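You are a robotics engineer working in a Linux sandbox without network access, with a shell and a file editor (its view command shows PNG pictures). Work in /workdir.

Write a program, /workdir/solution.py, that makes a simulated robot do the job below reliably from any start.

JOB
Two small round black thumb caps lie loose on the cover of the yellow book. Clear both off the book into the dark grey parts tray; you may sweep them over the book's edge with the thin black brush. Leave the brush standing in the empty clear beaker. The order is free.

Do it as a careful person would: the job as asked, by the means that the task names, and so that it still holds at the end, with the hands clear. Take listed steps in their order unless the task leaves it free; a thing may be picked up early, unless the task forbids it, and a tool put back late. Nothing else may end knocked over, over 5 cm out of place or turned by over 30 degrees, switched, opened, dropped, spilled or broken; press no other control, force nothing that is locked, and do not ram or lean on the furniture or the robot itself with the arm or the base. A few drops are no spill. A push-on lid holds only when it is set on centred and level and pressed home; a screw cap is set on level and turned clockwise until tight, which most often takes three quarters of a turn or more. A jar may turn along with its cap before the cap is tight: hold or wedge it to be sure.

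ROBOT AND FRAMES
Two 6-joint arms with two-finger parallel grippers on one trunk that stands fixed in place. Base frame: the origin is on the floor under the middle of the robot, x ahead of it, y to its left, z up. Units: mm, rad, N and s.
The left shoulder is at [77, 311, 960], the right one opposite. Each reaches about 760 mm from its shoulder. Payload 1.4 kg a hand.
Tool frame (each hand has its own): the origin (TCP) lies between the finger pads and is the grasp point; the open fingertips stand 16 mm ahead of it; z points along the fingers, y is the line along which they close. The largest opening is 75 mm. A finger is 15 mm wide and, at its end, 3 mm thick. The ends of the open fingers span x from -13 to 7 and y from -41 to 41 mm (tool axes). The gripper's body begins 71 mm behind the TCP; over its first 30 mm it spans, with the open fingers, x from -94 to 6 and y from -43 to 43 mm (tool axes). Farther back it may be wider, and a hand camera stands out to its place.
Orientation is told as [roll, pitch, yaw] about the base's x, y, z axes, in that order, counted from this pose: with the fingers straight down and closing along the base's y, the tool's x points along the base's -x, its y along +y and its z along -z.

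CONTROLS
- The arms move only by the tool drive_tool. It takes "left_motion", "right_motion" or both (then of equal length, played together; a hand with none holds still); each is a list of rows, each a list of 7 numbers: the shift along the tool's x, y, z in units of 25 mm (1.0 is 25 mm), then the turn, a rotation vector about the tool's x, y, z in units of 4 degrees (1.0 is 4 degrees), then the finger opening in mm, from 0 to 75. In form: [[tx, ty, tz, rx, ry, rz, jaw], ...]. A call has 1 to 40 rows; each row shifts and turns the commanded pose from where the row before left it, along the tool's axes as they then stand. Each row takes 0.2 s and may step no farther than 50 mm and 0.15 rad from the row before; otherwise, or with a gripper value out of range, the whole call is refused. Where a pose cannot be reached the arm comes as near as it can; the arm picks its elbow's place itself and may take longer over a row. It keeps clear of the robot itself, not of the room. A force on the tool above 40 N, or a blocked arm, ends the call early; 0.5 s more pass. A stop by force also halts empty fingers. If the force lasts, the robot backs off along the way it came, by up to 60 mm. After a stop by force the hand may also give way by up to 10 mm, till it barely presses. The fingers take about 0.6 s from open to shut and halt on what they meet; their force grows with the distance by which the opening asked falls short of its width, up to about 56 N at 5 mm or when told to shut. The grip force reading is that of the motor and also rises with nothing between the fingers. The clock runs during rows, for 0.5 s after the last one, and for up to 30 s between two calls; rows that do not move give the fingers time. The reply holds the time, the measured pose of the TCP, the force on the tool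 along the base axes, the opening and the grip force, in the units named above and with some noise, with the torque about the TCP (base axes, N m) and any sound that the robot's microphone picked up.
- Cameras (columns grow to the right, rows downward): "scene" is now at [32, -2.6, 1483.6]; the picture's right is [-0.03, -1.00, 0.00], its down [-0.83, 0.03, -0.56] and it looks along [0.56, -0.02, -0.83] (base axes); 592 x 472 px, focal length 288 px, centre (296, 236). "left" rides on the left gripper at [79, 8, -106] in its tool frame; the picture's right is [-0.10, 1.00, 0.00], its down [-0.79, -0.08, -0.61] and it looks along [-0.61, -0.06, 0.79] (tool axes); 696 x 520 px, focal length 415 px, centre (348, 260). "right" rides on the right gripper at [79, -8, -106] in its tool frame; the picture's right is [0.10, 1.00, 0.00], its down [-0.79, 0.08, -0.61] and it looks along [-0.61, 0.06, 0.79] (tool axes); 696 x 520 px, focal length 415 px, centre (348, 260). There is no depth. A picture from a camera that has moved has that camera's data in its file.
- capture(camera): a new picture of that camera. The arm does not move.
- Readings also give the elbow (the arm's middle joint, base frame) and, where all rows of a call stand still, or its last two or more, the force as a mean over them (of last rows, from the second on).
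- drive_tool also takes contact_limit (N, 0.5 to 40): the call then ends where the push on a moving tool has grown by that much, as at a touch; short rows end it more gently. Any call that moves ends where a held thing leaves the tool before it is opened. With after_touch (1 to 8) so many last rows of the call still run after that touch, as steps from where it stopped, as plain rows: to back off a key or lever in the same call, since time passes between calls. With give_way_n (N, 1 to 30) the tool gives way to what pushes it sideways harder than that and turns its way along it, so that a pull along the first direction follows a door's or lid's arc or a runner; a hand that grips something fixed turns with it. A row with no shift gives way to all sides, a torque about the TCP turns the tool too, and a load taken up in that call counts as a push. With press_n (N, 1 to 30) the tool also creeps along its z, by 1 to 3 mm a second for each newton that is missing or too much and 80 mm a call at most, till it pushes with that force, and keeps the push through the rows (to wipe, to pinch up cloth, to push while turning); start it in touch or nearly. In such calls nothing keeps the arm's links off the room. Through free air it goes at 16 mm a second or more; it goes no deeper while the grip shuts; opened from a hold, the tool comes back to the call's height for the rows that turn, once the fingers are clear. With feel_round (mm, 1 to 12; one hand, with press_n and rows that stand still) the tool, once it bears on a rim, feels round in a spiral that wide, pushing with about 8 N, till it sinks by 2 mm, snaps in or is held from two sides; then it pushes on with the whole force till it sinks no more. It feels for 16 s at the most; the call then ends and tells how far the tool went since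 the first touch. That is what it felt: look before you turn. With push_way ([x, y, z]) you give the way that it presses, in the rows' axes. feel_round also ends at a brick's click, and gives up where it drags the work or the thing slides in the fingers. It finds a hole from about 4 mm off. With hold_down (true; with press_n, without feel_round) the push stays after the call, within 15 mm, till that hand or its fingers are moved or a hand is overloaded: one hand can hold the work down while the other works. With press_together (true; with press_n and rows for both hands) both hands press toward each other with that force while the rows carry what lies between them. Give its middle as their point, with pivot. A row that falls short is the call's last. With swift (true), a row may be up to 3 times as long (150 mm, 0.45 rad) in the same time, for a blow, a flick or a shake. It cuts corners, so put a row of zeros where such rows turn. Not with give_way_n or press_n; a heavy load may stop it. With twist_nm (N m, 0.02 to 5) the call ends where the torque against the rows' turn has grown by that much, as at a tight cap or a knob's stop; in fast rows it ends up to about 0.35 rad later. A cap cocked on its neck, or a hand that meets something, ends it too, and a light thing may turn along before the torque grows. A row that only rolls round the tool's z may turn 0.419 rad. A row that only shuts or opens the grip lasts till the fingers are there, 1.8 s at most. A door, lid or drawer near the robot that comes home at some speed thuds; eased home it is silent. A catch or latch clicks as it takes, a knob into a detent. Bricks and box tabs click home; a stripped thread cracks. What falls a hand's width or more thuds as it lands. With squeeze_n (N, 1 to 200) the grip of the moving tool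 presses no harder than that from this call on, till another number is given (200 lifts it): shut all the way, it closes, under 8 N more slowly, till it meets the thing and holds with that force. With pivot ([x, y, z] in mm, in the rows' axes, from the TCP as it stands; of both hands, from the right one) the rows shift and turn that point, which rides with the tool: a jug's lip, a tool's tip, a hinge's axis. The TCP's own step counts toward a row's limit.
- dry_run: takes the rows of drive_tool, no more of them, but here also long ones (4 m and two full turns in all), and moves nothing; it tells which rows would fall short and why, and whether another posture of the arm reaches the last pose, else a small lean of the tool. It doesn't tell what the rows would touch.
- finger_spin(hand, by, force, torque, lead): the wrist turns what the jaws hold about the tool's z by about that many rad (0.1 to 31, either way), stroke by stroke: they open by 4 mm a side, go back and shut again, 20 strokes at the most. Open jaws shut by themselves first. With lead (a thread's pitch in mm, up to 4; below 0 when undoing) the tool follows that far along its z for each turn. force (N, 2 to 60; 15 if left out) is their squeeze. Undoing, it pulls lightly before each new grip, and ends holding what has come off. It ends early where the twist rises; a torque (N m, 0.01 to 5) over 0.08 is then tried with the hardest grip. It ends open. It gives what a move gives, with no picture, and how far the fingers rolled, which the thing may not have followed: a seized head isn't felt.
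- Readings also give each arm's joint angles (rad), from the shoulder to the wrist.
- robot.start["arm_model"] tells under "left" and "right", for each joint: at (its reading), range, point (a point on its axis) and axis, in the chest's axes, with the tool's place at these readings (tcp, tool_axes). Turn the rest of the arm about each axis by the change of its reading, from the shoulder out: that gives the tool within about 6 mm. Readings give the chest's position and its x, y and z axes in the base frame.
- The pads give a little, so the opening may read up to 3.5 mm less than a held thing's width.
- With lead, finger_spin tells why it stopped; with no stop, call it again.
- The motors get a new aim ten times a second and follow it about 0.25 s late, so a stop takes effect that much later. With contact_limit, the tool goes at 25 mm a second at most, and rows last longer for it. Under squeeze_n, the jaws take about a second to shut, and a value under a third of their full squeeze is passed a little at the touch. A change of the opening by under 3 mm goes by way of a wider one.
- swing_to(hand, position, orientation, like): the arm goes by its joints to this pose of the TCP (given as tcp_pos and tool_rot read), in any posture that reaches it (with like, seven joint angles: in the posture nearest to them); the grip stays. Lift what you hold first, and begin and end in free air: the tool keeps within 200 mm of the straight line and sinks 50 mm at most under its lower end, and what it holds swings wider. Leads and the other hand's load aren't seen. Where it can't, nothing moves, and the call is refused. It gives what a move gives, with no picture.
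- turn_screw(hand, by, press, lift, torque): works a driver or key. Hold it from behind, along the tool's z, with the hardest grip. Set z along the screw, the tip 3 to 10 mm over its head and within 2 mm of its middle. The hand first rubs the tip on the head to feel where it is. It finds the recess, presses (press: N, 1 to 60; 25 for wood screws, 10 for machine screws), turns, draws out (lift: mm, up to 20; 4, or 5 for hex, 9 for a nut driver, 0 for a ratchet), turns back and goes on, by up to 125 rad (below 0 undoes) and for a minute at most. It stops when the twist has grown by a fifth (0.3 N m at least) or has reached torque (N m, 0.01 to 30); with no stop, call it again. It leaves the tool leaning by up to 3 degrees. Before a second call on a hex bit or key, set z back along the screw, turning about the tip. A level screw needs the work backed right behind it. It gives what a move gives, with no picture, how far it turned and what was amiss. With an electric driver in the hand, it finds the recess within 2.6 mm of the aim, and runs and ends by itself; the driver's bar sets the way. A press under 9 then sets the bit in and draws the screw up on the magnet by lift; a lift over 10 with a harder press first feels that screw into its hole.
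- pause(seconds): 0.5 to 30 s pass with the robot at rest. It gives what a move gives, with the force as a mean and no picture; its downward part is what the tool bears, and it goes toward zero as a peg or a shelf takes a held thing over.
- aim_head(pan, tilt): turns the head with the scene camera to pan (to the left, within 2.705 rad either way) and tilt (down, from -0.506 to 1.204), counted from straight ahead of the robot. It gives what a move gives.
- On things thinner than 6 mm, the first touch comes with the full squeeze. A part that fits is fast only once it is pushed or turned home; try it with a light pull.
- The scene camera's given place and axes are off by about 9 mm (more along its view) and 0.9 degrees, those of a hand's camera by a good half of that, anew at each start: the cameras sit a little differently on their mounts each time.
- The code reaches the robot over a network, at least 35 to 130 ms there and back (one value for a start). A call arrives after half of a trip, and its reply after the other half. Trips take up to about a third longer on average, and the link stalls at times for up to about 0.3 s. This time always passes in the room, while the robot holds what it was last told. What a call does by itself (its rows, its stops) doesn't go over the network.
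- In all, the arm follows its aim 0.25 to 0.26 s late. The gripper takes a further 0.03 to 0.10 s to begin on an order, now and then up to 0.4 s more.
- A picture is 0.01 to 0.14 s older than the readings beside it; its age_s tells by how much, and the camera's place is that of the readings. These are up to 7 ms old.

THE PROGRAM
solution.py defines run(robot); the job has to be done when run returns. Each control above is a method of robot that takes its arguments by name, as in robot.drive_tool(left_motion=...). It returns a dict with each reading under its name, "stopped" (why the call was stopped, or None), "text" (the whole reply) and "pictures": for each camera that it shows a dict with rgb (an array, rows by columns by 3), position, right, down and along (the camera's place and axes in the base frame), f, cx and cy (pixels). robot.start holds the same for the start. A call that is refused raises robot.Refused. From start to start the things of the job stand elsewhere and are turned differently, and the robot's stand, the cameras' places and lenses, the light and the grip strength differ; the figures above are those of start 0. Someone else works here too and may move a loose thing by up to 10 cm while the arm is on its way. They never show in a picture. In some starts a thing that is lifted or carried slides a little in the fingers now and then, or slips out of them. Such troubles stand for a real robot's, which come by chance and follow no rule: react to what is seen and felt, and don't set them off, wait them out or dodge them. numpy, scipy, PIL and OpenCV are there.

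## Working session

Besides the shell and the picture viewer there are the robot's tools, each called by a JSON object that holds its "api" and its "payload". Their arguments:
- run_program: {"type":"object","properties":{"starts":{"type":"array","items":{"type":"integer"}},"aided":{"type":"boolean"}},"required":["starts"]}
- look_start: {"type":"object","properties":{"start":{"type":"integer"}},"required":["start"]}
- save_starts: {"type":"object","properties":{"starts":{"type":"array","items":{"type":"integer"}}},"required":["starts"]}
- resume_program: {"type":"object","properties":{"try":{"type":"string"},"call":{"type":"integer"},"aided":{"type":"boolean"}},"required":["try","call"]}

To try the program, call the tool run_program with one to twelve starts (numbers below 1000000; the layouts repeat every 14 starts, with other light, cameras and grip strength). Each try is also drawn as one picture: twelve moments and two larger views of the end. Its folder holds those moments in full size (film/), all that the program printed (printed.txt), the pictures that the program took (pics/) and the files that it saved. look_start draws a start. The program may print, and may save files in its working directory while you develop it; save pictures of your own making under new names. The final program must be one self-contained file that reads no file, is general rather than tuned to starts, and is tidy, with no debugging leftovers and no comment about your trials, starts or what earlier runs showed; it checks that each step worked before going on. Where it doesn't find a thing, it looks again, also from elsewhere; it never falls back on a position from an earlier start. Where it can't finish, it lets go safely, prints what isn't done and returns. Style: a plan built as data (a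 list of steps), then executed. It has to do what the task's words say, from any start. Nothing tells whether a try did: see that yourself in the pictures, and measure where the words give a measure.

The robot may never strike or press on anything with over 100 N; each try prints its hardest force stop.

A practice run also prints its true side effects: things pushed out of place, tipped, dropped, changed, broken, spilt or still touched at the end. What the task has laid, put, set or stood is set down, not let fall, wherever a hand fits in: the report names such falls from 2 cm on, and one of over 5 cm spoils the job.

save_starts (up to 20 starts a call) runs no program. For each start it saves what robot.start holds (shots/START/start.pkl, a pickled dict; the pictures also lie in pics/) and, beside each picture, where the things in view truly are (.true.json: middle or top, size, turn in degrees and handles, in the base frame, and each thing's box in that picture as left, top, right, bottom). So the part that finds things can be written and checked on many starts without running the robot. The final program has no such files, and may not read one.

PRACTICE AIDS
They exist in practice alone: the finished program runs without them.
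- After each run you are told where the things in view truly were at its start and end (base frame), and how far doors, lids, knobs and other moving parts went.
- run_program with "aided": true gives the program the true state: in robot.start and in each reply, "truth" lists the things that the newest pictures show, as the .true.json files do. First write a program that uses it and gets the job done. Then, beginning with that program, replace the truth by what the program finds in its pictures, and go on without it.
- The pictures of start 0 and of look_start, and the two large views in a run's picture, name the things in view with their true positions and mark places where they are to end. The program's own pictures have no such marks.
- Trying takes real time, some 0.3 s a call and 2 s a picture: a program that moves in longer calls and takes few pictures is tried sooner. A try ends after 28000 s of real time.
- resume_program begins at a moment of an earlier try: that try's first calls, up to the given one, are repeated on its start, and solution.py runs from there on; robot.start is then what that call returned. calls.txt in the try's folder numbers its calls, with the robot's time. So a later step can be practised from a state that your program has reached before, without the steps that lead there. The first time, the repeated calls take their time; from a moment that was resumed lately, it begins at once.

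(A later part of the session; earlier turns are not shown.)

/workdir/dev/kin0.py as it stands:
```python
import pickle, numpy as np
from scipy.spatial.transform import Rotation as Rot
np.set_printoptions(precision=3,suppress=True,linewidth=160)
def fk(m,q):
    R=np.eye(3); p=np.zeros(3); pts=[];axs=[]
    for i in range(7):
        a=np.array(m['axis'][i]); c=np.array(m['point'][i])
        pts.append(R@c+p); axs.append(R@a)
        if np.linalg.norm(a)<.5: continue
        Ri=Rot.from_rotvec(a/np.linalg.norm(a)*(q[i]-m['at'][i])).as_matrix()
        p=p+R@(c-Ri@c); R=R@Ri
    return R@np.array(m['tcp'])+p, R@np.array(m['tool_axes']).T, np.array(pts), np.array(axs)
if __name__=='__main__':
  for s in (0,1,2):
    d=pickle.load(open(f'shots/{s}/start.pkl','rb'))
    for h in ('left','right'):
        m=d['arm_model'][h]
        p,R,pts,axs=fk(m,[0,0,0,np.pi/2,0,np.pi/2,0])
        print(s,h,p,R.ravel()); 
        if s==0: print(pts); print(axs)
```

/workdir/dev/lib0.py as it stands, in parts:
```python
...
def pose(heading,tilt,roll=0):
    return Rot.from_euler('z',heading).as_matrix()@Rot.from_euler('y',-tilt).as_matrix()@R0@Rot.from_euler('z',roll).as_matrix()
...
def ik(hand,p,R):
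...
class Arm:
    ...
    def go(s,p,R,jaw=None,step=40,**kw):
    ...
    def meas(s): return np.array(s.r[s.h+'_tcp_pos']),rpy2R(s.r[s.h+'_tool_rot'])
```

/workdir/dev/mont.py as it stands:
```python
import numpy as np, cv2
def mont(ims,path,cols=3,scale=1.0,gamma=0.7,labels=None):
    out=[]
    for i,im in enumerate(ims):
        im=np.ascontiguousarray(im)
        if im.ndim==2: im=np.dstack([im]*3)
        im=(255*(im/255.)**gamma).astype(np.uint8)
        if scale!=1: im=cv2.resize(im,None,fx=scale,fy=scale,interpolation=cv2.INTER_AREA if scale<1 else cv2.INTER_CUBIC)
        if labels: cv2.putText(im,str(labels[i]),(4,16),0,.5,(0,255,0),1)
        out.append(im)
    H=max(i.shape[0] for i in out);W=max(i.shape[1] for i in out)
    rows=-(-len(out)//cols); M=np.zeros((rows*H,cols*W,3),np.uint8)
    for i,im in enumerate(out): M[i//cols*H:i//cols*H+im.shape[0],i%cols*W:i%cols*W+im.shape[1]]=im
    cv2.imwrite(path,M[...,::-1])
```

View /workdir/pics/m.png

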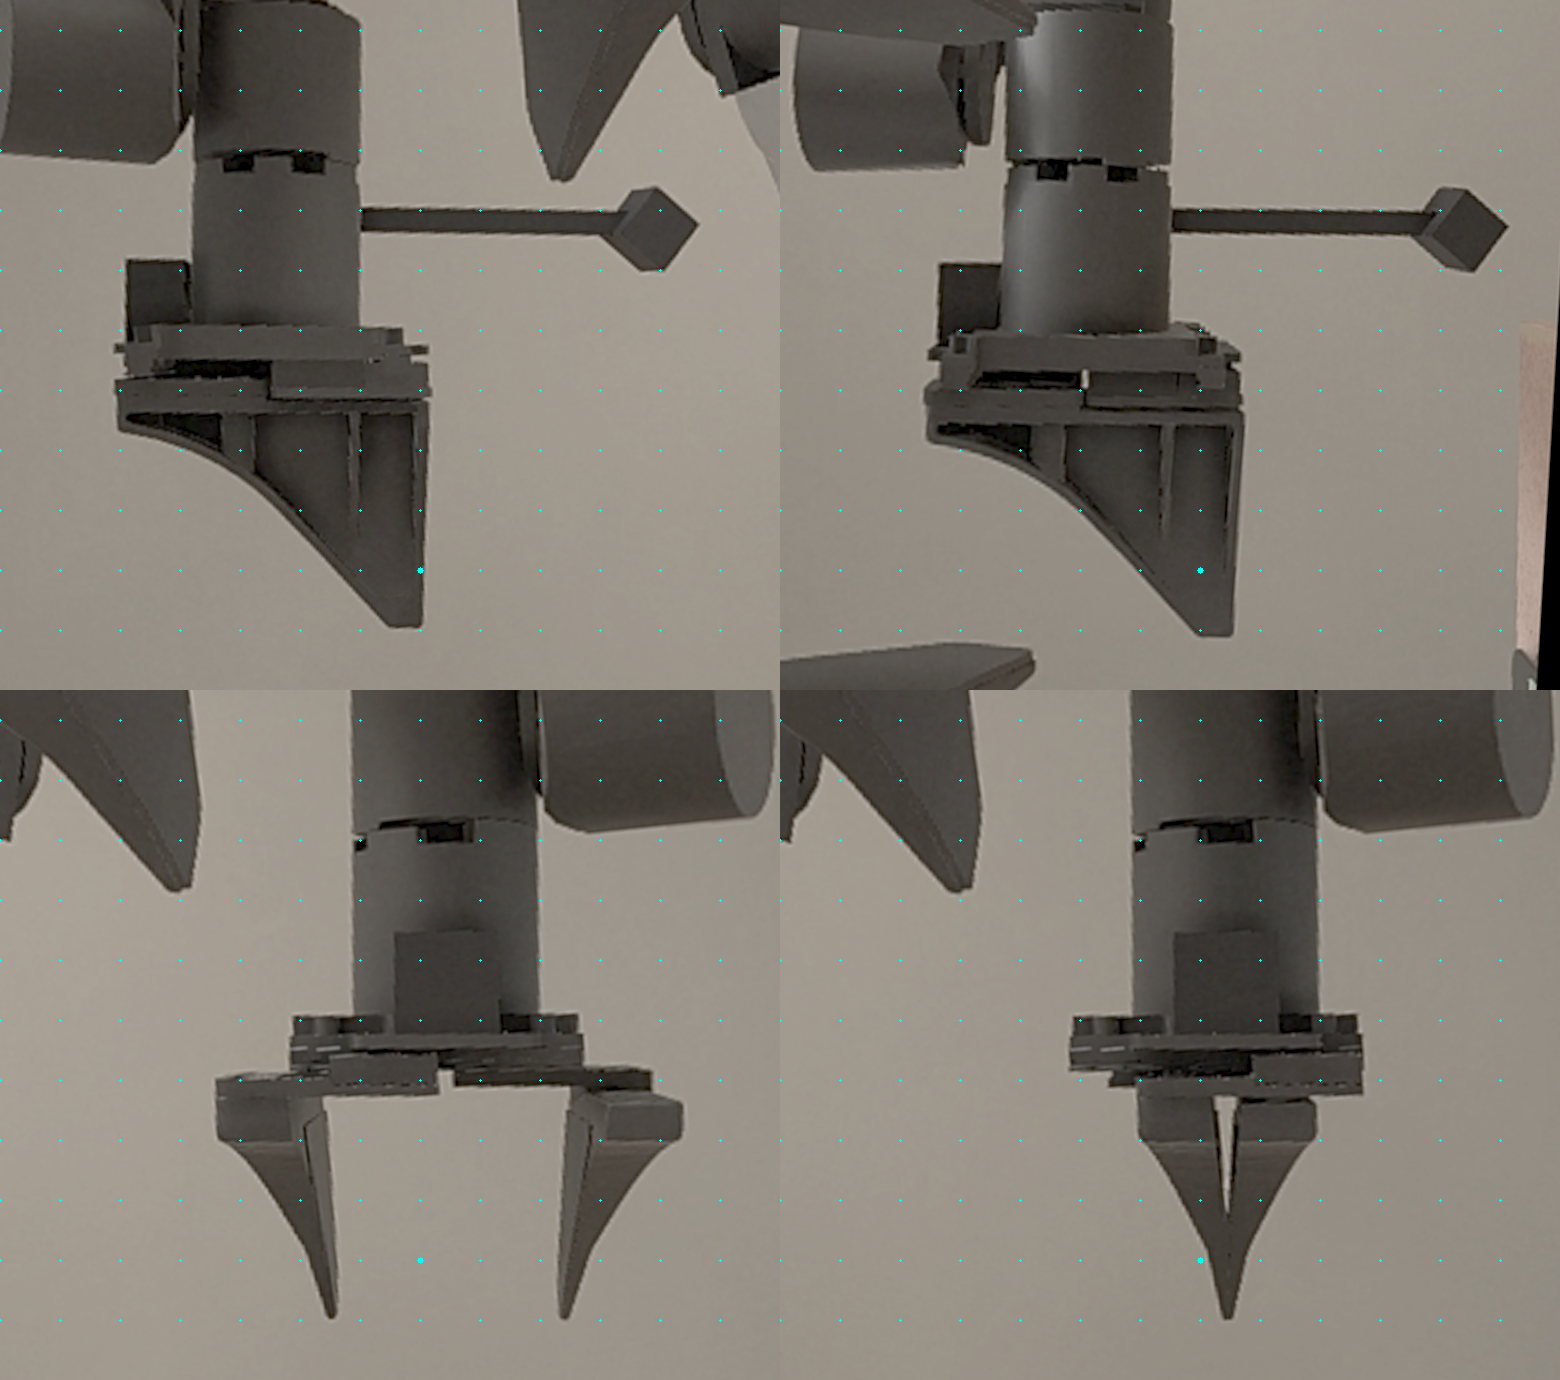

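View /workdir/pics/m2.png

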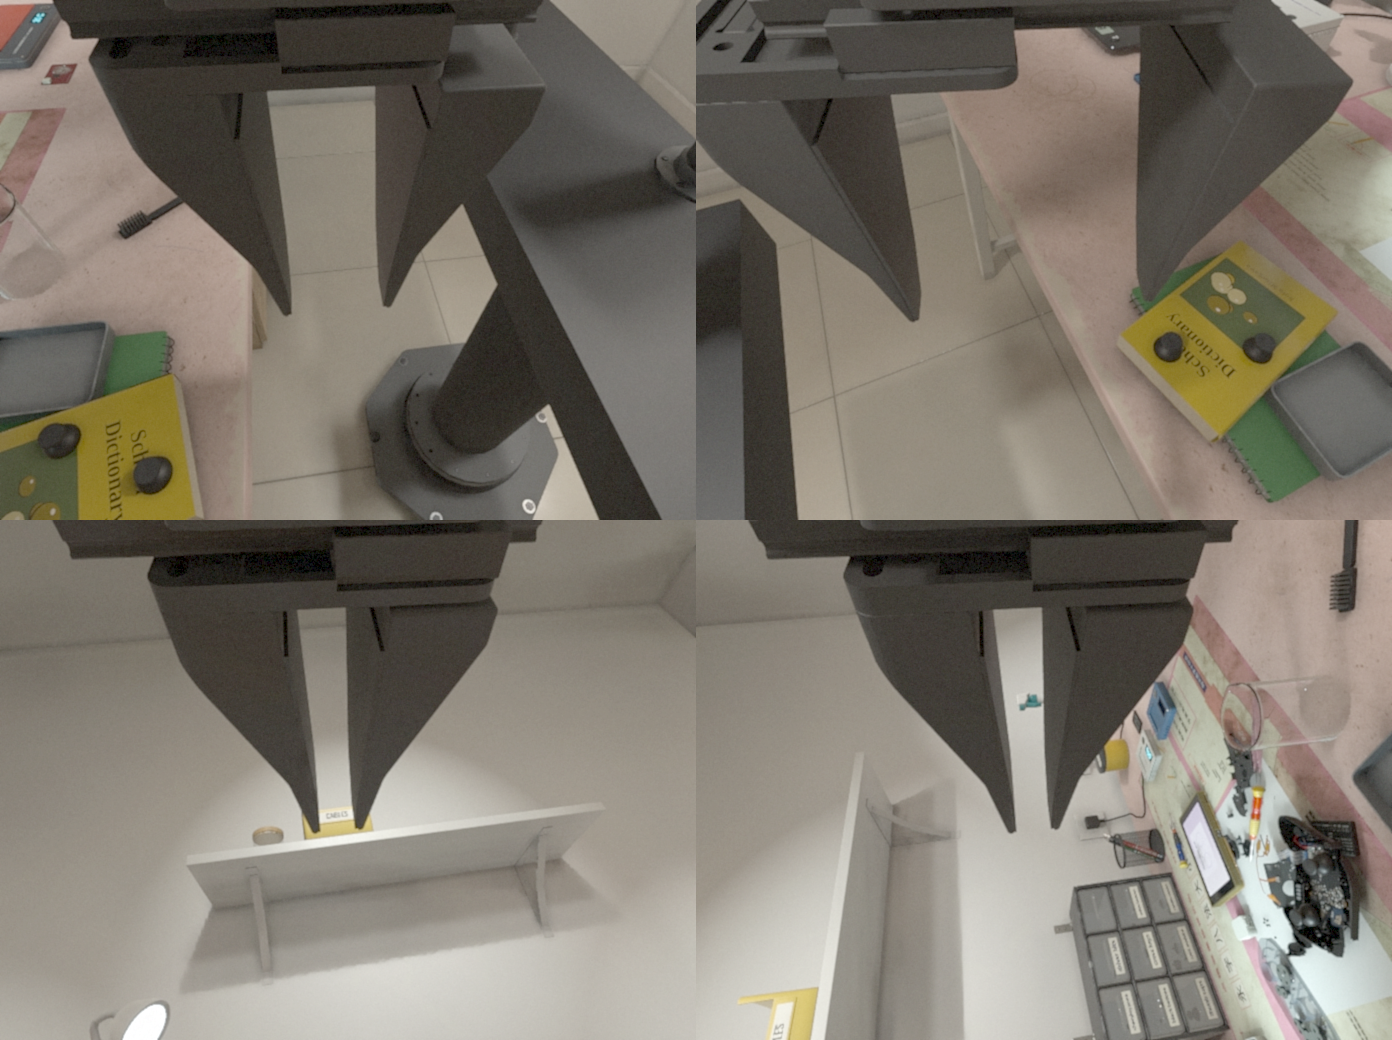

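```bash
cd /workdir; cat > solution.py <<'EOF'
import sys; sys.path.insert(0,'/workdir/dev')
from lib0 import *
def run(robot):
    log=[]
    A={h:Arm(robot,h) for h in ('left','right')}
    def shot(h,cam=None):
        r=robot.pause(seconds=.5); c=robot.capture(camera=cam or h)
        log.append(dict(cam=cam or h,read={k:v for k,v in r.items() if k not in('pictures','truth')},pic=c['pictures'][cam or h],truth=c['truth']))
        return c['truth']
    def show(tag,a):
        r=a.r;h=a.h
        q,_=ik(h,a.p,a.R)
        print(tag,r['time_s'],'cmd',a.p,'meas',r[h+'_tcp_pos'],'dq',np.round(1000*(np.array(r[h+'_joint angles'])-q))[[0,1,3,4,5,6]],r[h+'_force'],r[h+'_width'],r[h+'_finger_force'],r['stopped'])
    def fine(a,p,R,n=2,**k):
        a.go(a.p+(np.array(p)-a.meas()[0]),R,**k); show('  f',a)
        for i in range(n): a.go(a.p+(np.array(p)-a.meas()[0]),R); show('  f',a)
    caps=[np.array(t['centre']) for t in robot.start['truth'] if t['name']=='thumb cap']
    c=min(caps,key=lambda c:c[0])
    a=A['left']; R=pose(-.3,.3)
    G=R@[0,0,12]
    A['right'].go([260,-470,1000],pose(0,0))
    a.go(c-G+[0,0,70],R,45); show('above',a); shot('left')
    fine(a,c-G+[0,0,30],R,1); shot('left')
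    fine(a,c-G+[0,0,8],R,1); shot('left')
    p0=a.meas()[0]
    a.r=robot.drive_tool(left_motion=[[0,0,0,0,0,0,45]]*10,press_n=2,push_way=list(R.T@[0,0,-1])); show('press',a); print(a.r['text'][-500:])
    shot('left')
    p1=a.meas()[0]; a.p=a.p+[0,0,p1[2]-p0[2]]
    a.go(a.p,R); show('still',a)
    for h in (1,3,5,7,9,12,15):
        fine(a,p1+[0,0,h],R,2)
        a.go(a.p,R,0,squeeze_n=15); show('grip %d'%h,a); print([t for t in shot('left') if t['name']=='thumb cap'])
        a.go(a.p,R,45)
    a.go(a.p+[0,0,80],R)
    R=pose(0,1.1); a.go([620,330,900],R,20); fine(a,[620,330,815],R,1)
    a.r=robot.drive_tool(left_motion=[[0,0,0,0,0,0,20]]*20,press_n=2,push_way=list(R.T@[0,0,-1])); show('press cam',a);print(a.r['left_tool_rot']); shot('left'); shot('left','scene')
    pickle.dump(log,open('log.pkl','wb'))
EOF
```

```text
(no output)
```

{"api": "run_program", "payload": {"starts": [10], "aided": true}}

```text
start 10: the program ran to its end; ended at 79 s after 74 calls; force stops 0; side effects: none; picture: runs/006_start10/film.png
truly, at the start (base frame, mm): thumb cap middle [500.0, 89.0, 794.0], turned 60.0 degrees; grey parts tray top [580.0, 27.0, 764.0], turned 0.0 degrees; thumb cap middle [570.0, 118.0, 794.0], turned 167.0 degrees; antistatic brush middle [476.0, -147.0, 758.0], turned 163.0 degrees; beaker top [595.0, -203.0, 754.0], turned -176.0 degrees; lab beaker middle [597.0, -203.0, 797.0], turned -176.0 degrees; parts tray middle [580.0, 27.0, 771.0], turned 0.0 degrees; notebook middle [550.0, 100.0, 756.0], turned 0.0 degrees; paperback middle [534.0, 124.0, 774.0], turned 172.0 degrees; pair of tweezers middle [732.0, -149.0, 755.0], turned -134.0 degrees; tweezer leg middle [728.0, -161.0, 755.0], turned to -0.0 degrees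 (shut 0.0, open 4.0)
truly, at the end (base frame, mm): thumb cap middle [505.0, 89.0, 794.0], turned 63.0 degrees; grey parts tray top [580.0, 26.0, 764.0], turned 0.0 degrees; thumb cap middle [570.0, 118.0, 794.0], turned 167.0 degrees; antistatic brush middle [476.0, -147.0, 758.0], turned 163.0 degrees; iron's power key middle [728.0, 466.0, 772.0], slid to -0.0 (shut 0.0, open 2.0); green circuit board middle [792.0, 410.0, 756.0], turned -90.0 degrees; cordless soldering iron middle [728.0, 467.0, 762.0], turned -90.0 degrees; soldering tray middle [765.0, 460.0, 757.0], turned -90.0 degrees; paperback middle [534.0, 124.0, 774.0], turned 173.0 degrees; notebook middle [550.0, 100.0, 756.0], turned 0.0 degrees; blue circuit board middle [885.0, 440.0, 753.0], turned -90.0 degrees; parts tray middle [580.0, 26.0, 771.0], turned 0.0 degrees; thumb stick middle [787.0, 61.0, 783.0], turned to -0.0 degrees (shut 0.0, open 20.0); opened gamepad middle [766.0, 34.0, 766.0], turned -90.0 degrees; solder reel middle [879.0, 522.0, 762.0], turned -130.0 degrees; worn battery pack middle [718.0, 6.0, 753.0], turned -34.0 degrees
truly, parts that move: tweezer leg turns from 0 (shut) to 4 (open) degrees: -0 at the start, -0 to -0 on the way, -0 at the end; ribbon cable turns from 0 (shut) to 50 (open) degrees: 0.1 at the start, 0.1 to 0.1 on the way, 0.1 at the end; ribbon loop turns from 0 (shut) to 50 (open) degrees: -0 at the start, -0 to -0 on the way, -0 at the end; flex contact pad turns from 0 (shut) to 50 (open) degrees: 1.5 at the start, 1.5 to 1.5 on the way, 1.5 at the end; flex cable turns from 0 (shut) to 50 (open) degrees: -0 at the start, -0 to -0 on the way, -0 at the end; thumb stick turns from 0 (shut) to 20 (open) degrees: -0 at the start, -0 to -0 on the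 way, -0 at the end; thumb stick turns from 0 (shut) to 20 (open) degrees: -0 at the start, -0 to -0 on the way, -0 at the end; thumb stick turns from 0 (shut) to 20 (open) degrees: -0 at the start, -0 to -0 on the way, -0 at the end
4 820.12] meas [495.1, 90.5, 809.2] dq [  1.  15.  19. -29.  -1.   4.] [-5.3, 2.0, -0.5] 45.1 0.0 None
grip 9 49.5 cmd [496.26  90.84 820.12] meas [497.2, 89.9, 812.7] dq [  1.  15.   5. -19.   1.   2.] [-1.9, 0.5, 0.0] 16.9 15.0 None
[{'name': 'thumb cap', 'centre': [504.0, 88.0, 794.0], 'size': [25.0, 25.0, 18.0], 'yaw': 63.0, 'tilt': 1, 'foot_top_z': [785.0, 803.0]}, {'name': 'thumb cap', 'centre': [570.0, 118.0, 794.0], 'size': [25.0, 25.0, 18.0], 'yaw': 167.0, 'tilt': 0, 'foot_top_z': [785.0, 803.0]}]
  f 52.4 cmd [495.66  90.84 821.92] meas [497.2, 90.0, 812.8] dq [  0.  19.   4. -23.   1.   2.] [0.9, -0.1, -0.8] 45.0 0.1 None
  f 53.1 cmd [495.06  90.74 823.62] meas [496.6, 90.1, 813.0] dq [ -1.  23.   3. -24.   1.   1.] [2.8, -1.5, 0.1] 45.0 0.0 None
  f 53.9 cmd [495.06  90.54 825.12] meas [495.2, 90.1, 812.6] dq [  1.  25.   7. -24.   1.   1.] [-3.6, 2.1, -2.1] 45.0 0.1 None
grip 12 56.5 cmd [495.06  90.54 825.12] meas [494.7, 90.2, 812.7] dq [  1.  25.   7. -22.   3.   1.] [1.2, -0.9, -0.6] 16.9 11.2 None
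[{'name': 'thumb cap', 'centre': [504.0, 88.0, 794.0], 'size': [25.0, 25.0, 18.0], 'yaw': 63.0, 'tilt': 0, 'foot_top_z': [785.0, 803.0]}, {'name': 'thumb cap', 'centre': [570.0, 118.0, 794.0], 'size': [25.0, 25.0, 18.0], 'yaw': 167.0, 'tilt': 0, 'foot_top_z': [785.0, 803.0]}]
  f 59.4 cmd [496.76  90.34 829.82] meas [494.5, 90.1, 815.9] dq [  2.  24.  15. -24.   1.   2.] [-3.0, 1.3, -2.1] 45.0 0.0 None
  f 60.1 cmd [498.86  90.14 831.42] meas [497.9, 90.2, 819.4] dq [  2.  17.  16. -26.   2.   3.] [-7.4, 3.1, -1.3] 45.0 0.1 None
  f 60.9 cmd [497.56  89.84 829.52] meas [497.5, 89.5, 819.6] dq [  2.  20.   6. -17.   1.   2.] [1.3, -1.3, -0.3] 45.0 0.2 None
grip 15 64.3 cmd [497.56  89.84 829.52] meas [497.4, 89.0, 819.8] dq [  2.  20.   4. -17.   3.   2.] [1.1, -0.4, -0.2] 0.0 27.4 None
[{'name': 'thumb cap', 'centre': [505.0, 89.0, 794.0], 'size': [25.0, 25.0, 18.0], 'yaw': 63.0, 'tilt': 0, 'foot_top_z': [785.0, 803.0]}, {'name': 'thumb cap', 'centre': [570.0, 118.0, 794.0], 'size': [25.0, 25.0, 18.0], 'yaw': 167.0, 'tilt': 0, 'foot_top_z': [785.0, 803.0]}]
  f 71.2 cmd [618.1 328.9 813.7] meas [621.0, 329.0, 814.9] dq [ 1.  6. -6. -9.  4.  0.] [-1.0, 0.9, 2.7] 19.6 0.1 None
  f 72.0 cmd [617.1 329.9 813.8] meas [620.6, 329.7, 814.5] dq [ 2.  9. -9. -9.  4.  2.] [1.5, 0.1, 1.2] 19.6 0.1 None
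press cam 76.5 cmd [617.1 329.9 813.8] meas [618.0, 329.6, 784.3] dq [  2.  92.  -9. -86.   4.   2.] [-4.7, 0.1, 7.8] 19.6 0.1 None
[0.002, -1.103, 0.002]
```

```bash
cd /workdir; sed "s/'name': 'thumb cap', //g; s/'size': .25.0, 25.0, 18.0., //g" runs/006_start10/printed.txt | cut -c1-220; ./py -c "
from over import *
L=pickle.load(open('runs/006_start10/log.pkl','rb'))
mont([l['pic']['rgb'][::-1,::-1][130:480,130:560] for l in L[:12]],'pics/m.png',4,1,.6)
"
```

```text
above 5.2 cmd [496.61  90.05 875.46] meas [496.3, 91.4, 879.4] dq [ -1. -17.  14.  -7.  -2.  -8.] [-10.5, 4.2, -1.2] 45.0 0.1 None
  f 7.5 cmd [496.92  88.7  831.53] meas [500.0, 88.8, 839.6] dq [ -3. -11. -11.   8.  -3.  -6.] [-0.1, 0.0, 1.4] 45.0 0.1 None
  f 8.3 cmd [493.54  89.94 827.39] meas [495.5, 90.5, 831.4] dq [ -3.  -3. -11.   9.  -3.  -7.] [2.8, -0.6, 1.8] 45.0 0.1 None
  f 10.2 cmd [494.65  89.49 809.46] meas [498.4, 88.8, 817.6] dq [ -3. -13. -12.   6.  -3.  -7.] [-0.1, 0.5, 3.0] 45.0 0.1 None
  f 10.9 cmd [492.86  90.74 805.32] meas [496.1, 90.2, 812.2] dq [ -3.  -8. -13.   8.  -3.  -6.] [0.7, 0.4, 1.5] 45.0 0.0 None
press 14.7 cmd [492.86  90.74 805.32] meas [496.6, 89.9, 802.5] dq [ -3.   4.   5. -26.  -2.  -6.] [1.7, -1.6, 5.2] 45.0 0.0 None
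, 1000.3]
right_tool_rot: [-0.015, 0.003, -0.005]
right_force: [-2.1, 1.8, -1.4]
right_mean force: [-1.9, 1.95, -1.8]
right_torque: [-0.1, -0.01, -0.05]
right_width: 75.0
right_finger_force: 0.0
right_joint angles: [-0.607, 0.086, 0.0, 1.656, 1.393, 1.587, -0.602]
right_elbow: [94.8, -324.0, 1223.1]
left joints allow a turn about the tool's z of: [2.269, -1.92]
chest position: [-0.1, 0.0, 960.0]
chest axes: [[1.0, 0.0, 0.0001], [0.0, 1.0, 0.0], [-0.0001, 0.0, 1.0]]
head pan, tilt: [0.035, 0.941]
still 16.5 cmd [492.86  90.74 795.62] meas [496.7, 89.9, 802.5] dq [ -3. -11.  -9.   3.  -2.  -6.] [0.9, -1.7, 4.9] 45.0 0.0 None
  f 17.4 cmd [492.76  90.74 796.62] meas [497.1, 90.7, 802.2] dq [-4. -9. -7. -2.  0. -3.] [-4.6, 3.1, 4.0] 45.0 0.1 None
  f 18.2 cmd [492.26  89.94 797.92] meas [496.7, 89.4, 802.6] dq [-3. -7. -7. -4.  2. -5.] [-1.0, 0.7, 2.9] 45.0 0.0 None
  f 18.9 cmd [492.16  90.44 798.82] meas [496.7, 89.4, 802.6] dq [-2. -4. -8. -7.  2. -4.] [-0.7, 0.2, 3.9] 45.0 0.0 None
grip 1 21.1 cmd [492.16  90.44 798.82] meas [498.2, 91.3, 802.2] dq [-2. -4. -7. -9. 12. -6.] [-1.9, 1.8, 2.2] 24.1 13.7 None
[{'centre': [502.0, 94.0, 795.0], 'yaw': 61.0, 'tilt': 2, 'foot_top_z': [785.0, 804.0]}, {'centre': [570.0, 118.0, 794.0], 'yaw': 167.0, 'tilt': 0, 'foot_top_z': [785.0, 803.0]}]
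  f 24.4 cmd [489.96  88.54 801.32] meas [498.0, 90.5, 802.4] dq [ -7.   4. -11. -15.  10.  -9.] [-1.6, 1.9, 1.9] 45.1 0.0 None
  f 25.2 cmd [488.56  87.94 804.42] meas [497.9, 90.3, 802.8] dq [ -8.  12. -14. -21.  12. -10.] [4.7, -0.7, 1.5] 45.1 0.3 None
  f 25.9 cmd [487.26  87.54 807.12] meas [497.6, 90.1, 802.9] dq [-10.  20. -15. -26.  11. -12.] [6.0, -1.1, 1.0] 45.1 0.1 None
grip 3 28.3 cmd [487.26  87.54 807.12] meas [495.7, 89.7, 803.1] dq [ -7.  14.  -6. -27.  13. -10.] [1.1, 0.5, 1.2] 23.2 9.1 None
[{'centre': [502.0, 91.0, 794.0], 'yaw': 65.0, 'tilt': 0, 'foot_top_z': [785.0, 803.0]}, {'centre': [570.0, 118.0, 794.0], 'yaw': 167.0, 'tilt': 0, 'foot_top_z': [785.0, 803.0]}]
  f 31.2 cmd [490.36  87.24 811.82] meas [492.3, 90.6, 805.5] dq [ -5.   9.   8. -18.  10.  -7.] [-4.3, 2.1, -0.8] 45.1 0.0 None
  f 32.0 cmd [494.66  86.54 813.82] meas [497.1, 88.5, 810.9] dq [ -2.   2.   9. -21.   9.  -5.] [-8.3, 4.2, -0.1] 45.1 0.1 None
  f 32.7 cmd [494.16  87.94 810.42] meas [497.4, 89.6, 809.9] dq [-3.  4. -4. -7. 10. -3.] [-1.3, 1.0, 2.3] 45.1 0.0 None
grip 5 35.3 cmd [494.16  87.94 810.42] meas [496.4, 87.9, 807.2] dq [ -1.   4.  10. -24.   1.  -3.] [2.5, -1.1, 0.9] 17.4 12.5 None
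[{'centre': [503.0, 88.0, 794.0], 'yaw': 63.0, 'tilt': 1, 'foot_top_z': [785.0, 803.0]}, {'centre': [570.0, 118.0, 794.0], 'yaw': 167.0, 'tilt': 0, 'foot_top_z': [785.0, 803.0]}]
  f 38.2 cmd [495.36  90.14 813.22] meas [495.7, 89.1, 807.3] dq [  3.   9.   9. -22.   3.   0.] [-4.3, 1.2, 0.2] 45.4 0.1 None
  f 38.9 cmd [496.26  90.94 815.42] meas [496.2, 89.7, 808.1] dq [  3.   9.  15. -26.   3.   3.] [-0.5, 0.1, -0.2] 45.4 0.2 None
  f 39.7 cmd [496.66  91.14 816.82] meas [495.8, 89.9, 808.1] dq [  4.   9.  19. -30.   4.   3.] [-1.7, -0.3, -1.2] 45.4 0.0 None
grip 7 42.3 cmd [496.66  91.14 816.82] meas [497.3, 89.7, 810.9] dq [  2.   9.   7. -21.  -0.   3.] [2.5, -1.6, 1.6] 17.2 10.8 None
[{'centre': [504.0, 88.0, 794.0], 'yaw': 63.0, 'tilt': 0, 'foot_top_z': [785.0, 803.0]}, {'centre': [570.0, 118.0, 794.0], 'yaw': 167.0, 'tilt': 0, 'foot_top_z': [785.0, 803.0]}]
  f 45.2 cmd [496.06  91.24 817.52] meas [497.2, 89.9, 810.8] dq [  1.  13.   4. -22.  -1.   3.] [2.5, -1.0, 0.0] 45.1 0.1 None
  f 45.9 cmd [495.46  91.24 818.22] meas [495.8, 90.3, 809.6] dq [  1.  16.   8. -22.  -1.   2.] [5.9, -3.7, -0.8] 45.1 0.2 None
  f 46.7 cmd [496.26  90.84 820.12] meas [495.1, 90.5, 809.2] dq [  1.  15.  19. -29.  -1.   4.] [-5.3, 2.0, -0.5] 45.1 0.0 None
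grip 9 49.5 cmd [496.26  90.84 820.12] meas [497.2, 89.9, 812.7] dq [  1.  15.   5. -19.   1.   2.] [-1.9, 0.5, 0.0] 16.9 15.0 None
[{'centre': [504.0, 88.0, 794.0], 'yaw': 63.0, 'tilt': 1, 'foot_top_z': [785.0, 803.0]}, {'centre': [570.0, 118.0, 794.0], 'yaw': 167.0, 'tilt': 0, 'foot_top_z': [785.0, 803.0]}]
  f 52.4 cmd [495.66  90.84 821.92] meas [497.2, 90.0, 812.8] dq [  0.  19.   4. -23.   1.   2.] [0.9, -0.1, -0.8] 45.0 0.1 None
  f 53.1 cmd [495.06  90.74 823.62] meas [496.6, 90.1, 813.0] dq [ -1.  23.   3. -24.   1.   1.] [2.8, -1.5, 0.1] 45.0 0.0 None
  f 53.9 cmd [495.06  90.54 825.12] meas [495.2, 90.1, 812.6] dq [  1.  25.   7. -24.   1.   1.] [-3.6, 2.1, -2.1] 45.0 0.1 None
grip 12 56.5 cmd [495.06  90.54 825.12] meas [494.7, 90.2, 812.7] dq [  1.  25.   7. -22.   3.   1.] [1.2, -0.9, -0.6] 16.9 11.2 None
[{'centre': [504.0, 88.0, 794.0], 'yaw': 63.0, 'tilt': 0, 'foot_top_z': [785.0, 803.0]}, {'centre': [570.0, 118.0, 794.0], 'yaw': 167.0, 'tilt': 0, 'foot_top_z': [785.0, 803.0]}]
  f 59.4 cmd [496.76  90.34 829.82] meas [494.5, 90.1, 815.9] dq [  2.  24.  15. -24.   1.   2.] [-3.0, 1.3, -2.1] 45.0 0.0 None
  f 60.1 cmd [498.86  90.14 831.42] meas [497.9, 90.2, 819.4] dq [  2.  17.  16. -26.   2.   3.] [-7.4, 3.1, -1.3] 45.0 0.1 None
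  f 60.9 cmd [497.56  89.84 829.52] meas [497.5, 89.5, 819.6] dq [  2.  20.   6. -17.   1.   2.] [1.3, -1.3, -0.3] 45.0 0.2 None
grip 15 64.3 cmd [497.56  89.84 829.52] meas [497.4, 89.0, 819.8] dq [  2.  20.   4. -17.   3.   2.] [1.1, -0.4, -0.2] 0.0 27.4 None
[{'centre': [505.0, 89.0, 794.0], 'yaw': 63.0, 'tilt': 0, 'foot_top_z': [785.0, 803.0]}, {'centre': [570.0, 118.0, 794.0], 'yaw': 167.0, 'tilt': 0, 'foot_top_z': [785.0, 803.0]}]
  f 71.2 cmd [618.1 328.9 813.7] meas [621.0, 329.0, 814.9] dq [ 1.  6. -6. -9.  4.  0.] [-1.0, 0.9, 2.7] 19.6 0.1 None
  f 72.0 cmd [617.1 329.9 813.8] meas [620.6, 329.7, 814.5] dq [ 2.  9. -9. -9.  4.  2.] [1.5, 0.1, 1.2] 19.6 0.1 None
press cam 76.5 cmd [617.1 329.9 813.8] meas [618.0, 329.6, 784.3] dq [  2.  92.  -9. -86.   4.   2.] [-4.7, 0.1, 7.8] 19.6 0.1 None
[0.002, -1.103, 0.002]
```

View /workdir/pics/m.png

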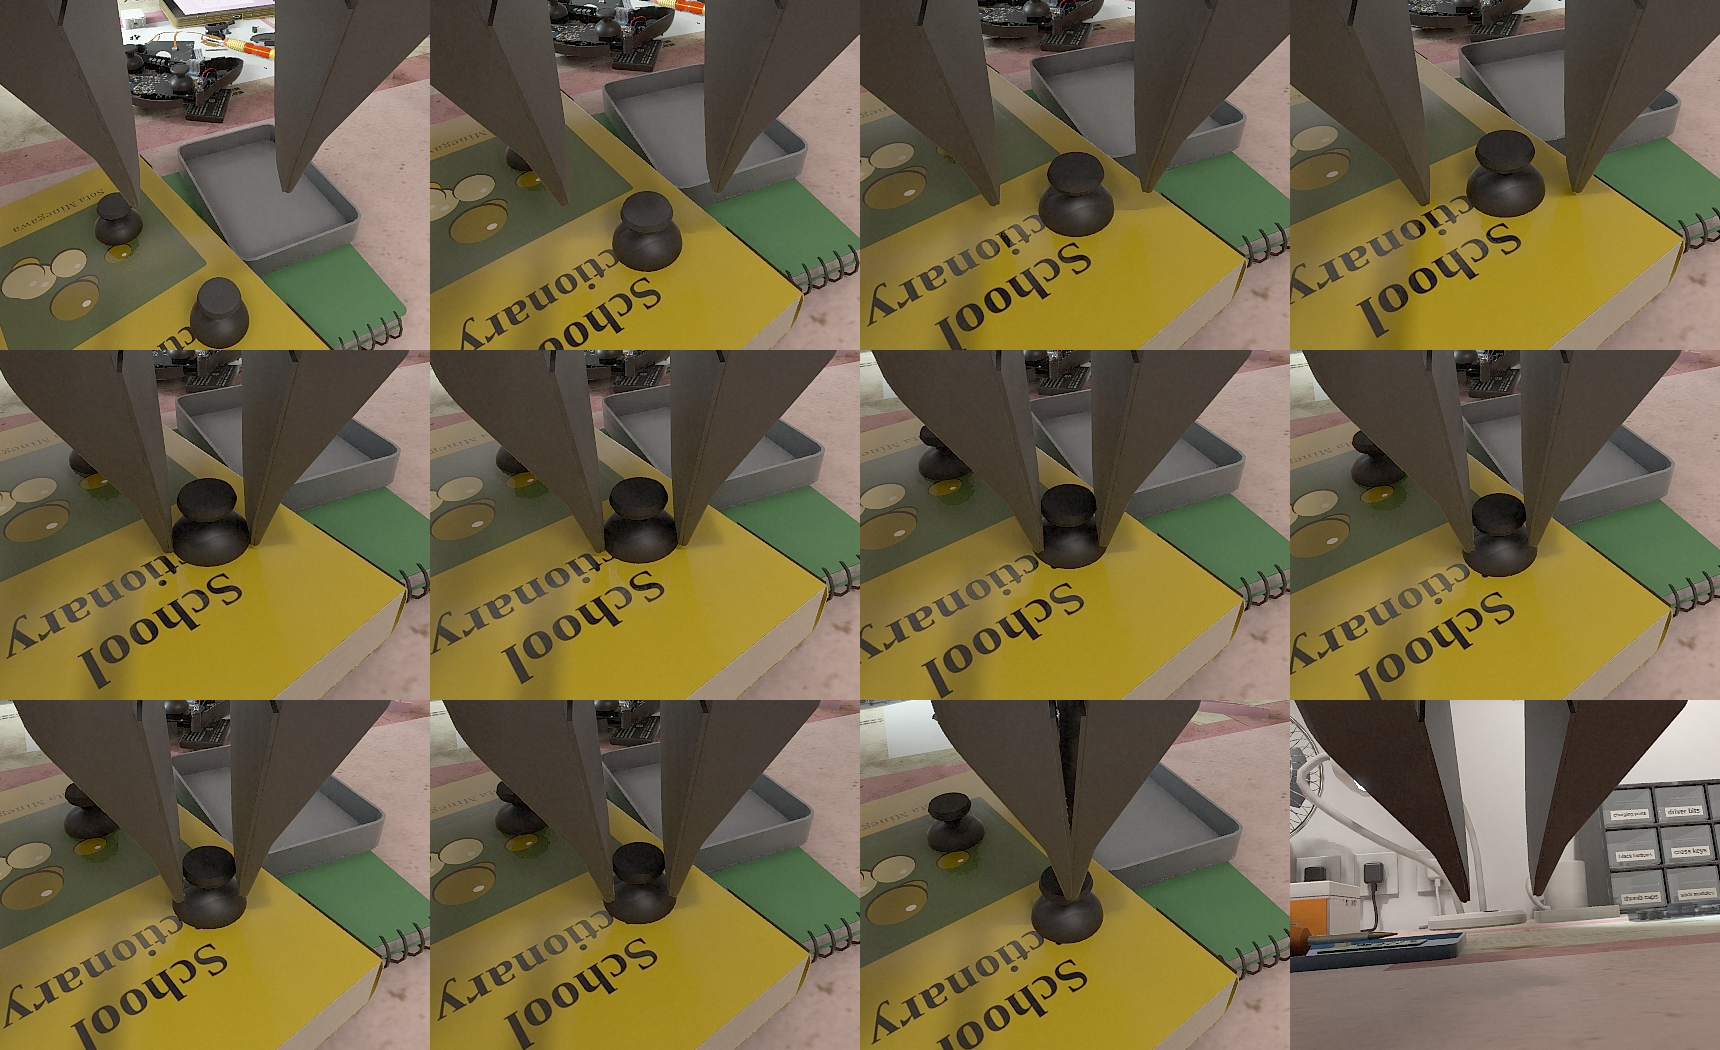

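```bash
cd /workdir; cat > solution.py <<'EOF'
import sys; sys.path.insert(0,'/workdir/dev')
from lib0 import *
from kin0 import fk
def run(robot):
    log=[]
    A={h:Arm(robot,h) for h in ('left','right')}
    park={'left':[260,470,1000],'right':[260,-470,1000]}
    for h in A: A[h].go(park[h],pose(0,0))
    for h,p,R in (('left',[650,150,850],pose(-.2,.8)),('left',[480,150,850],pose(-.2,.2)),('right',[640,-200,920],pose(.2,1.4))):
        a=A[h]; a.go(np.array(p)+[0,0,60],R); a.go(p,R); q0,_=ik(h,p,R)
        for d in [30,60,52,44,36,28,20,0,-30,-22,-14,-6,2,10,30,30,-30,30]:
            q=q0+d/1000*np.array([1,-.6,0,.8,1,1,1])
            pp,RR,_,_=fk(robot.start['arm_model'][h],q); RR=Rot.from_matrix(RR).as_matrix()
            r=a.go(pp+[0,0,960],RR)
            print(h,d,np.round(1000*(np.array(r[h+'_joint angles'])-q))[[0,1,3,4,5,6]],np.array(r[h+'_tcp_pos'])-a.p,r[h+'_force'])
        a.go(np.array(p)+[0,0,80],R); a.go(park[h],pose(0,0))
EOF
```

```text
(no output)
```

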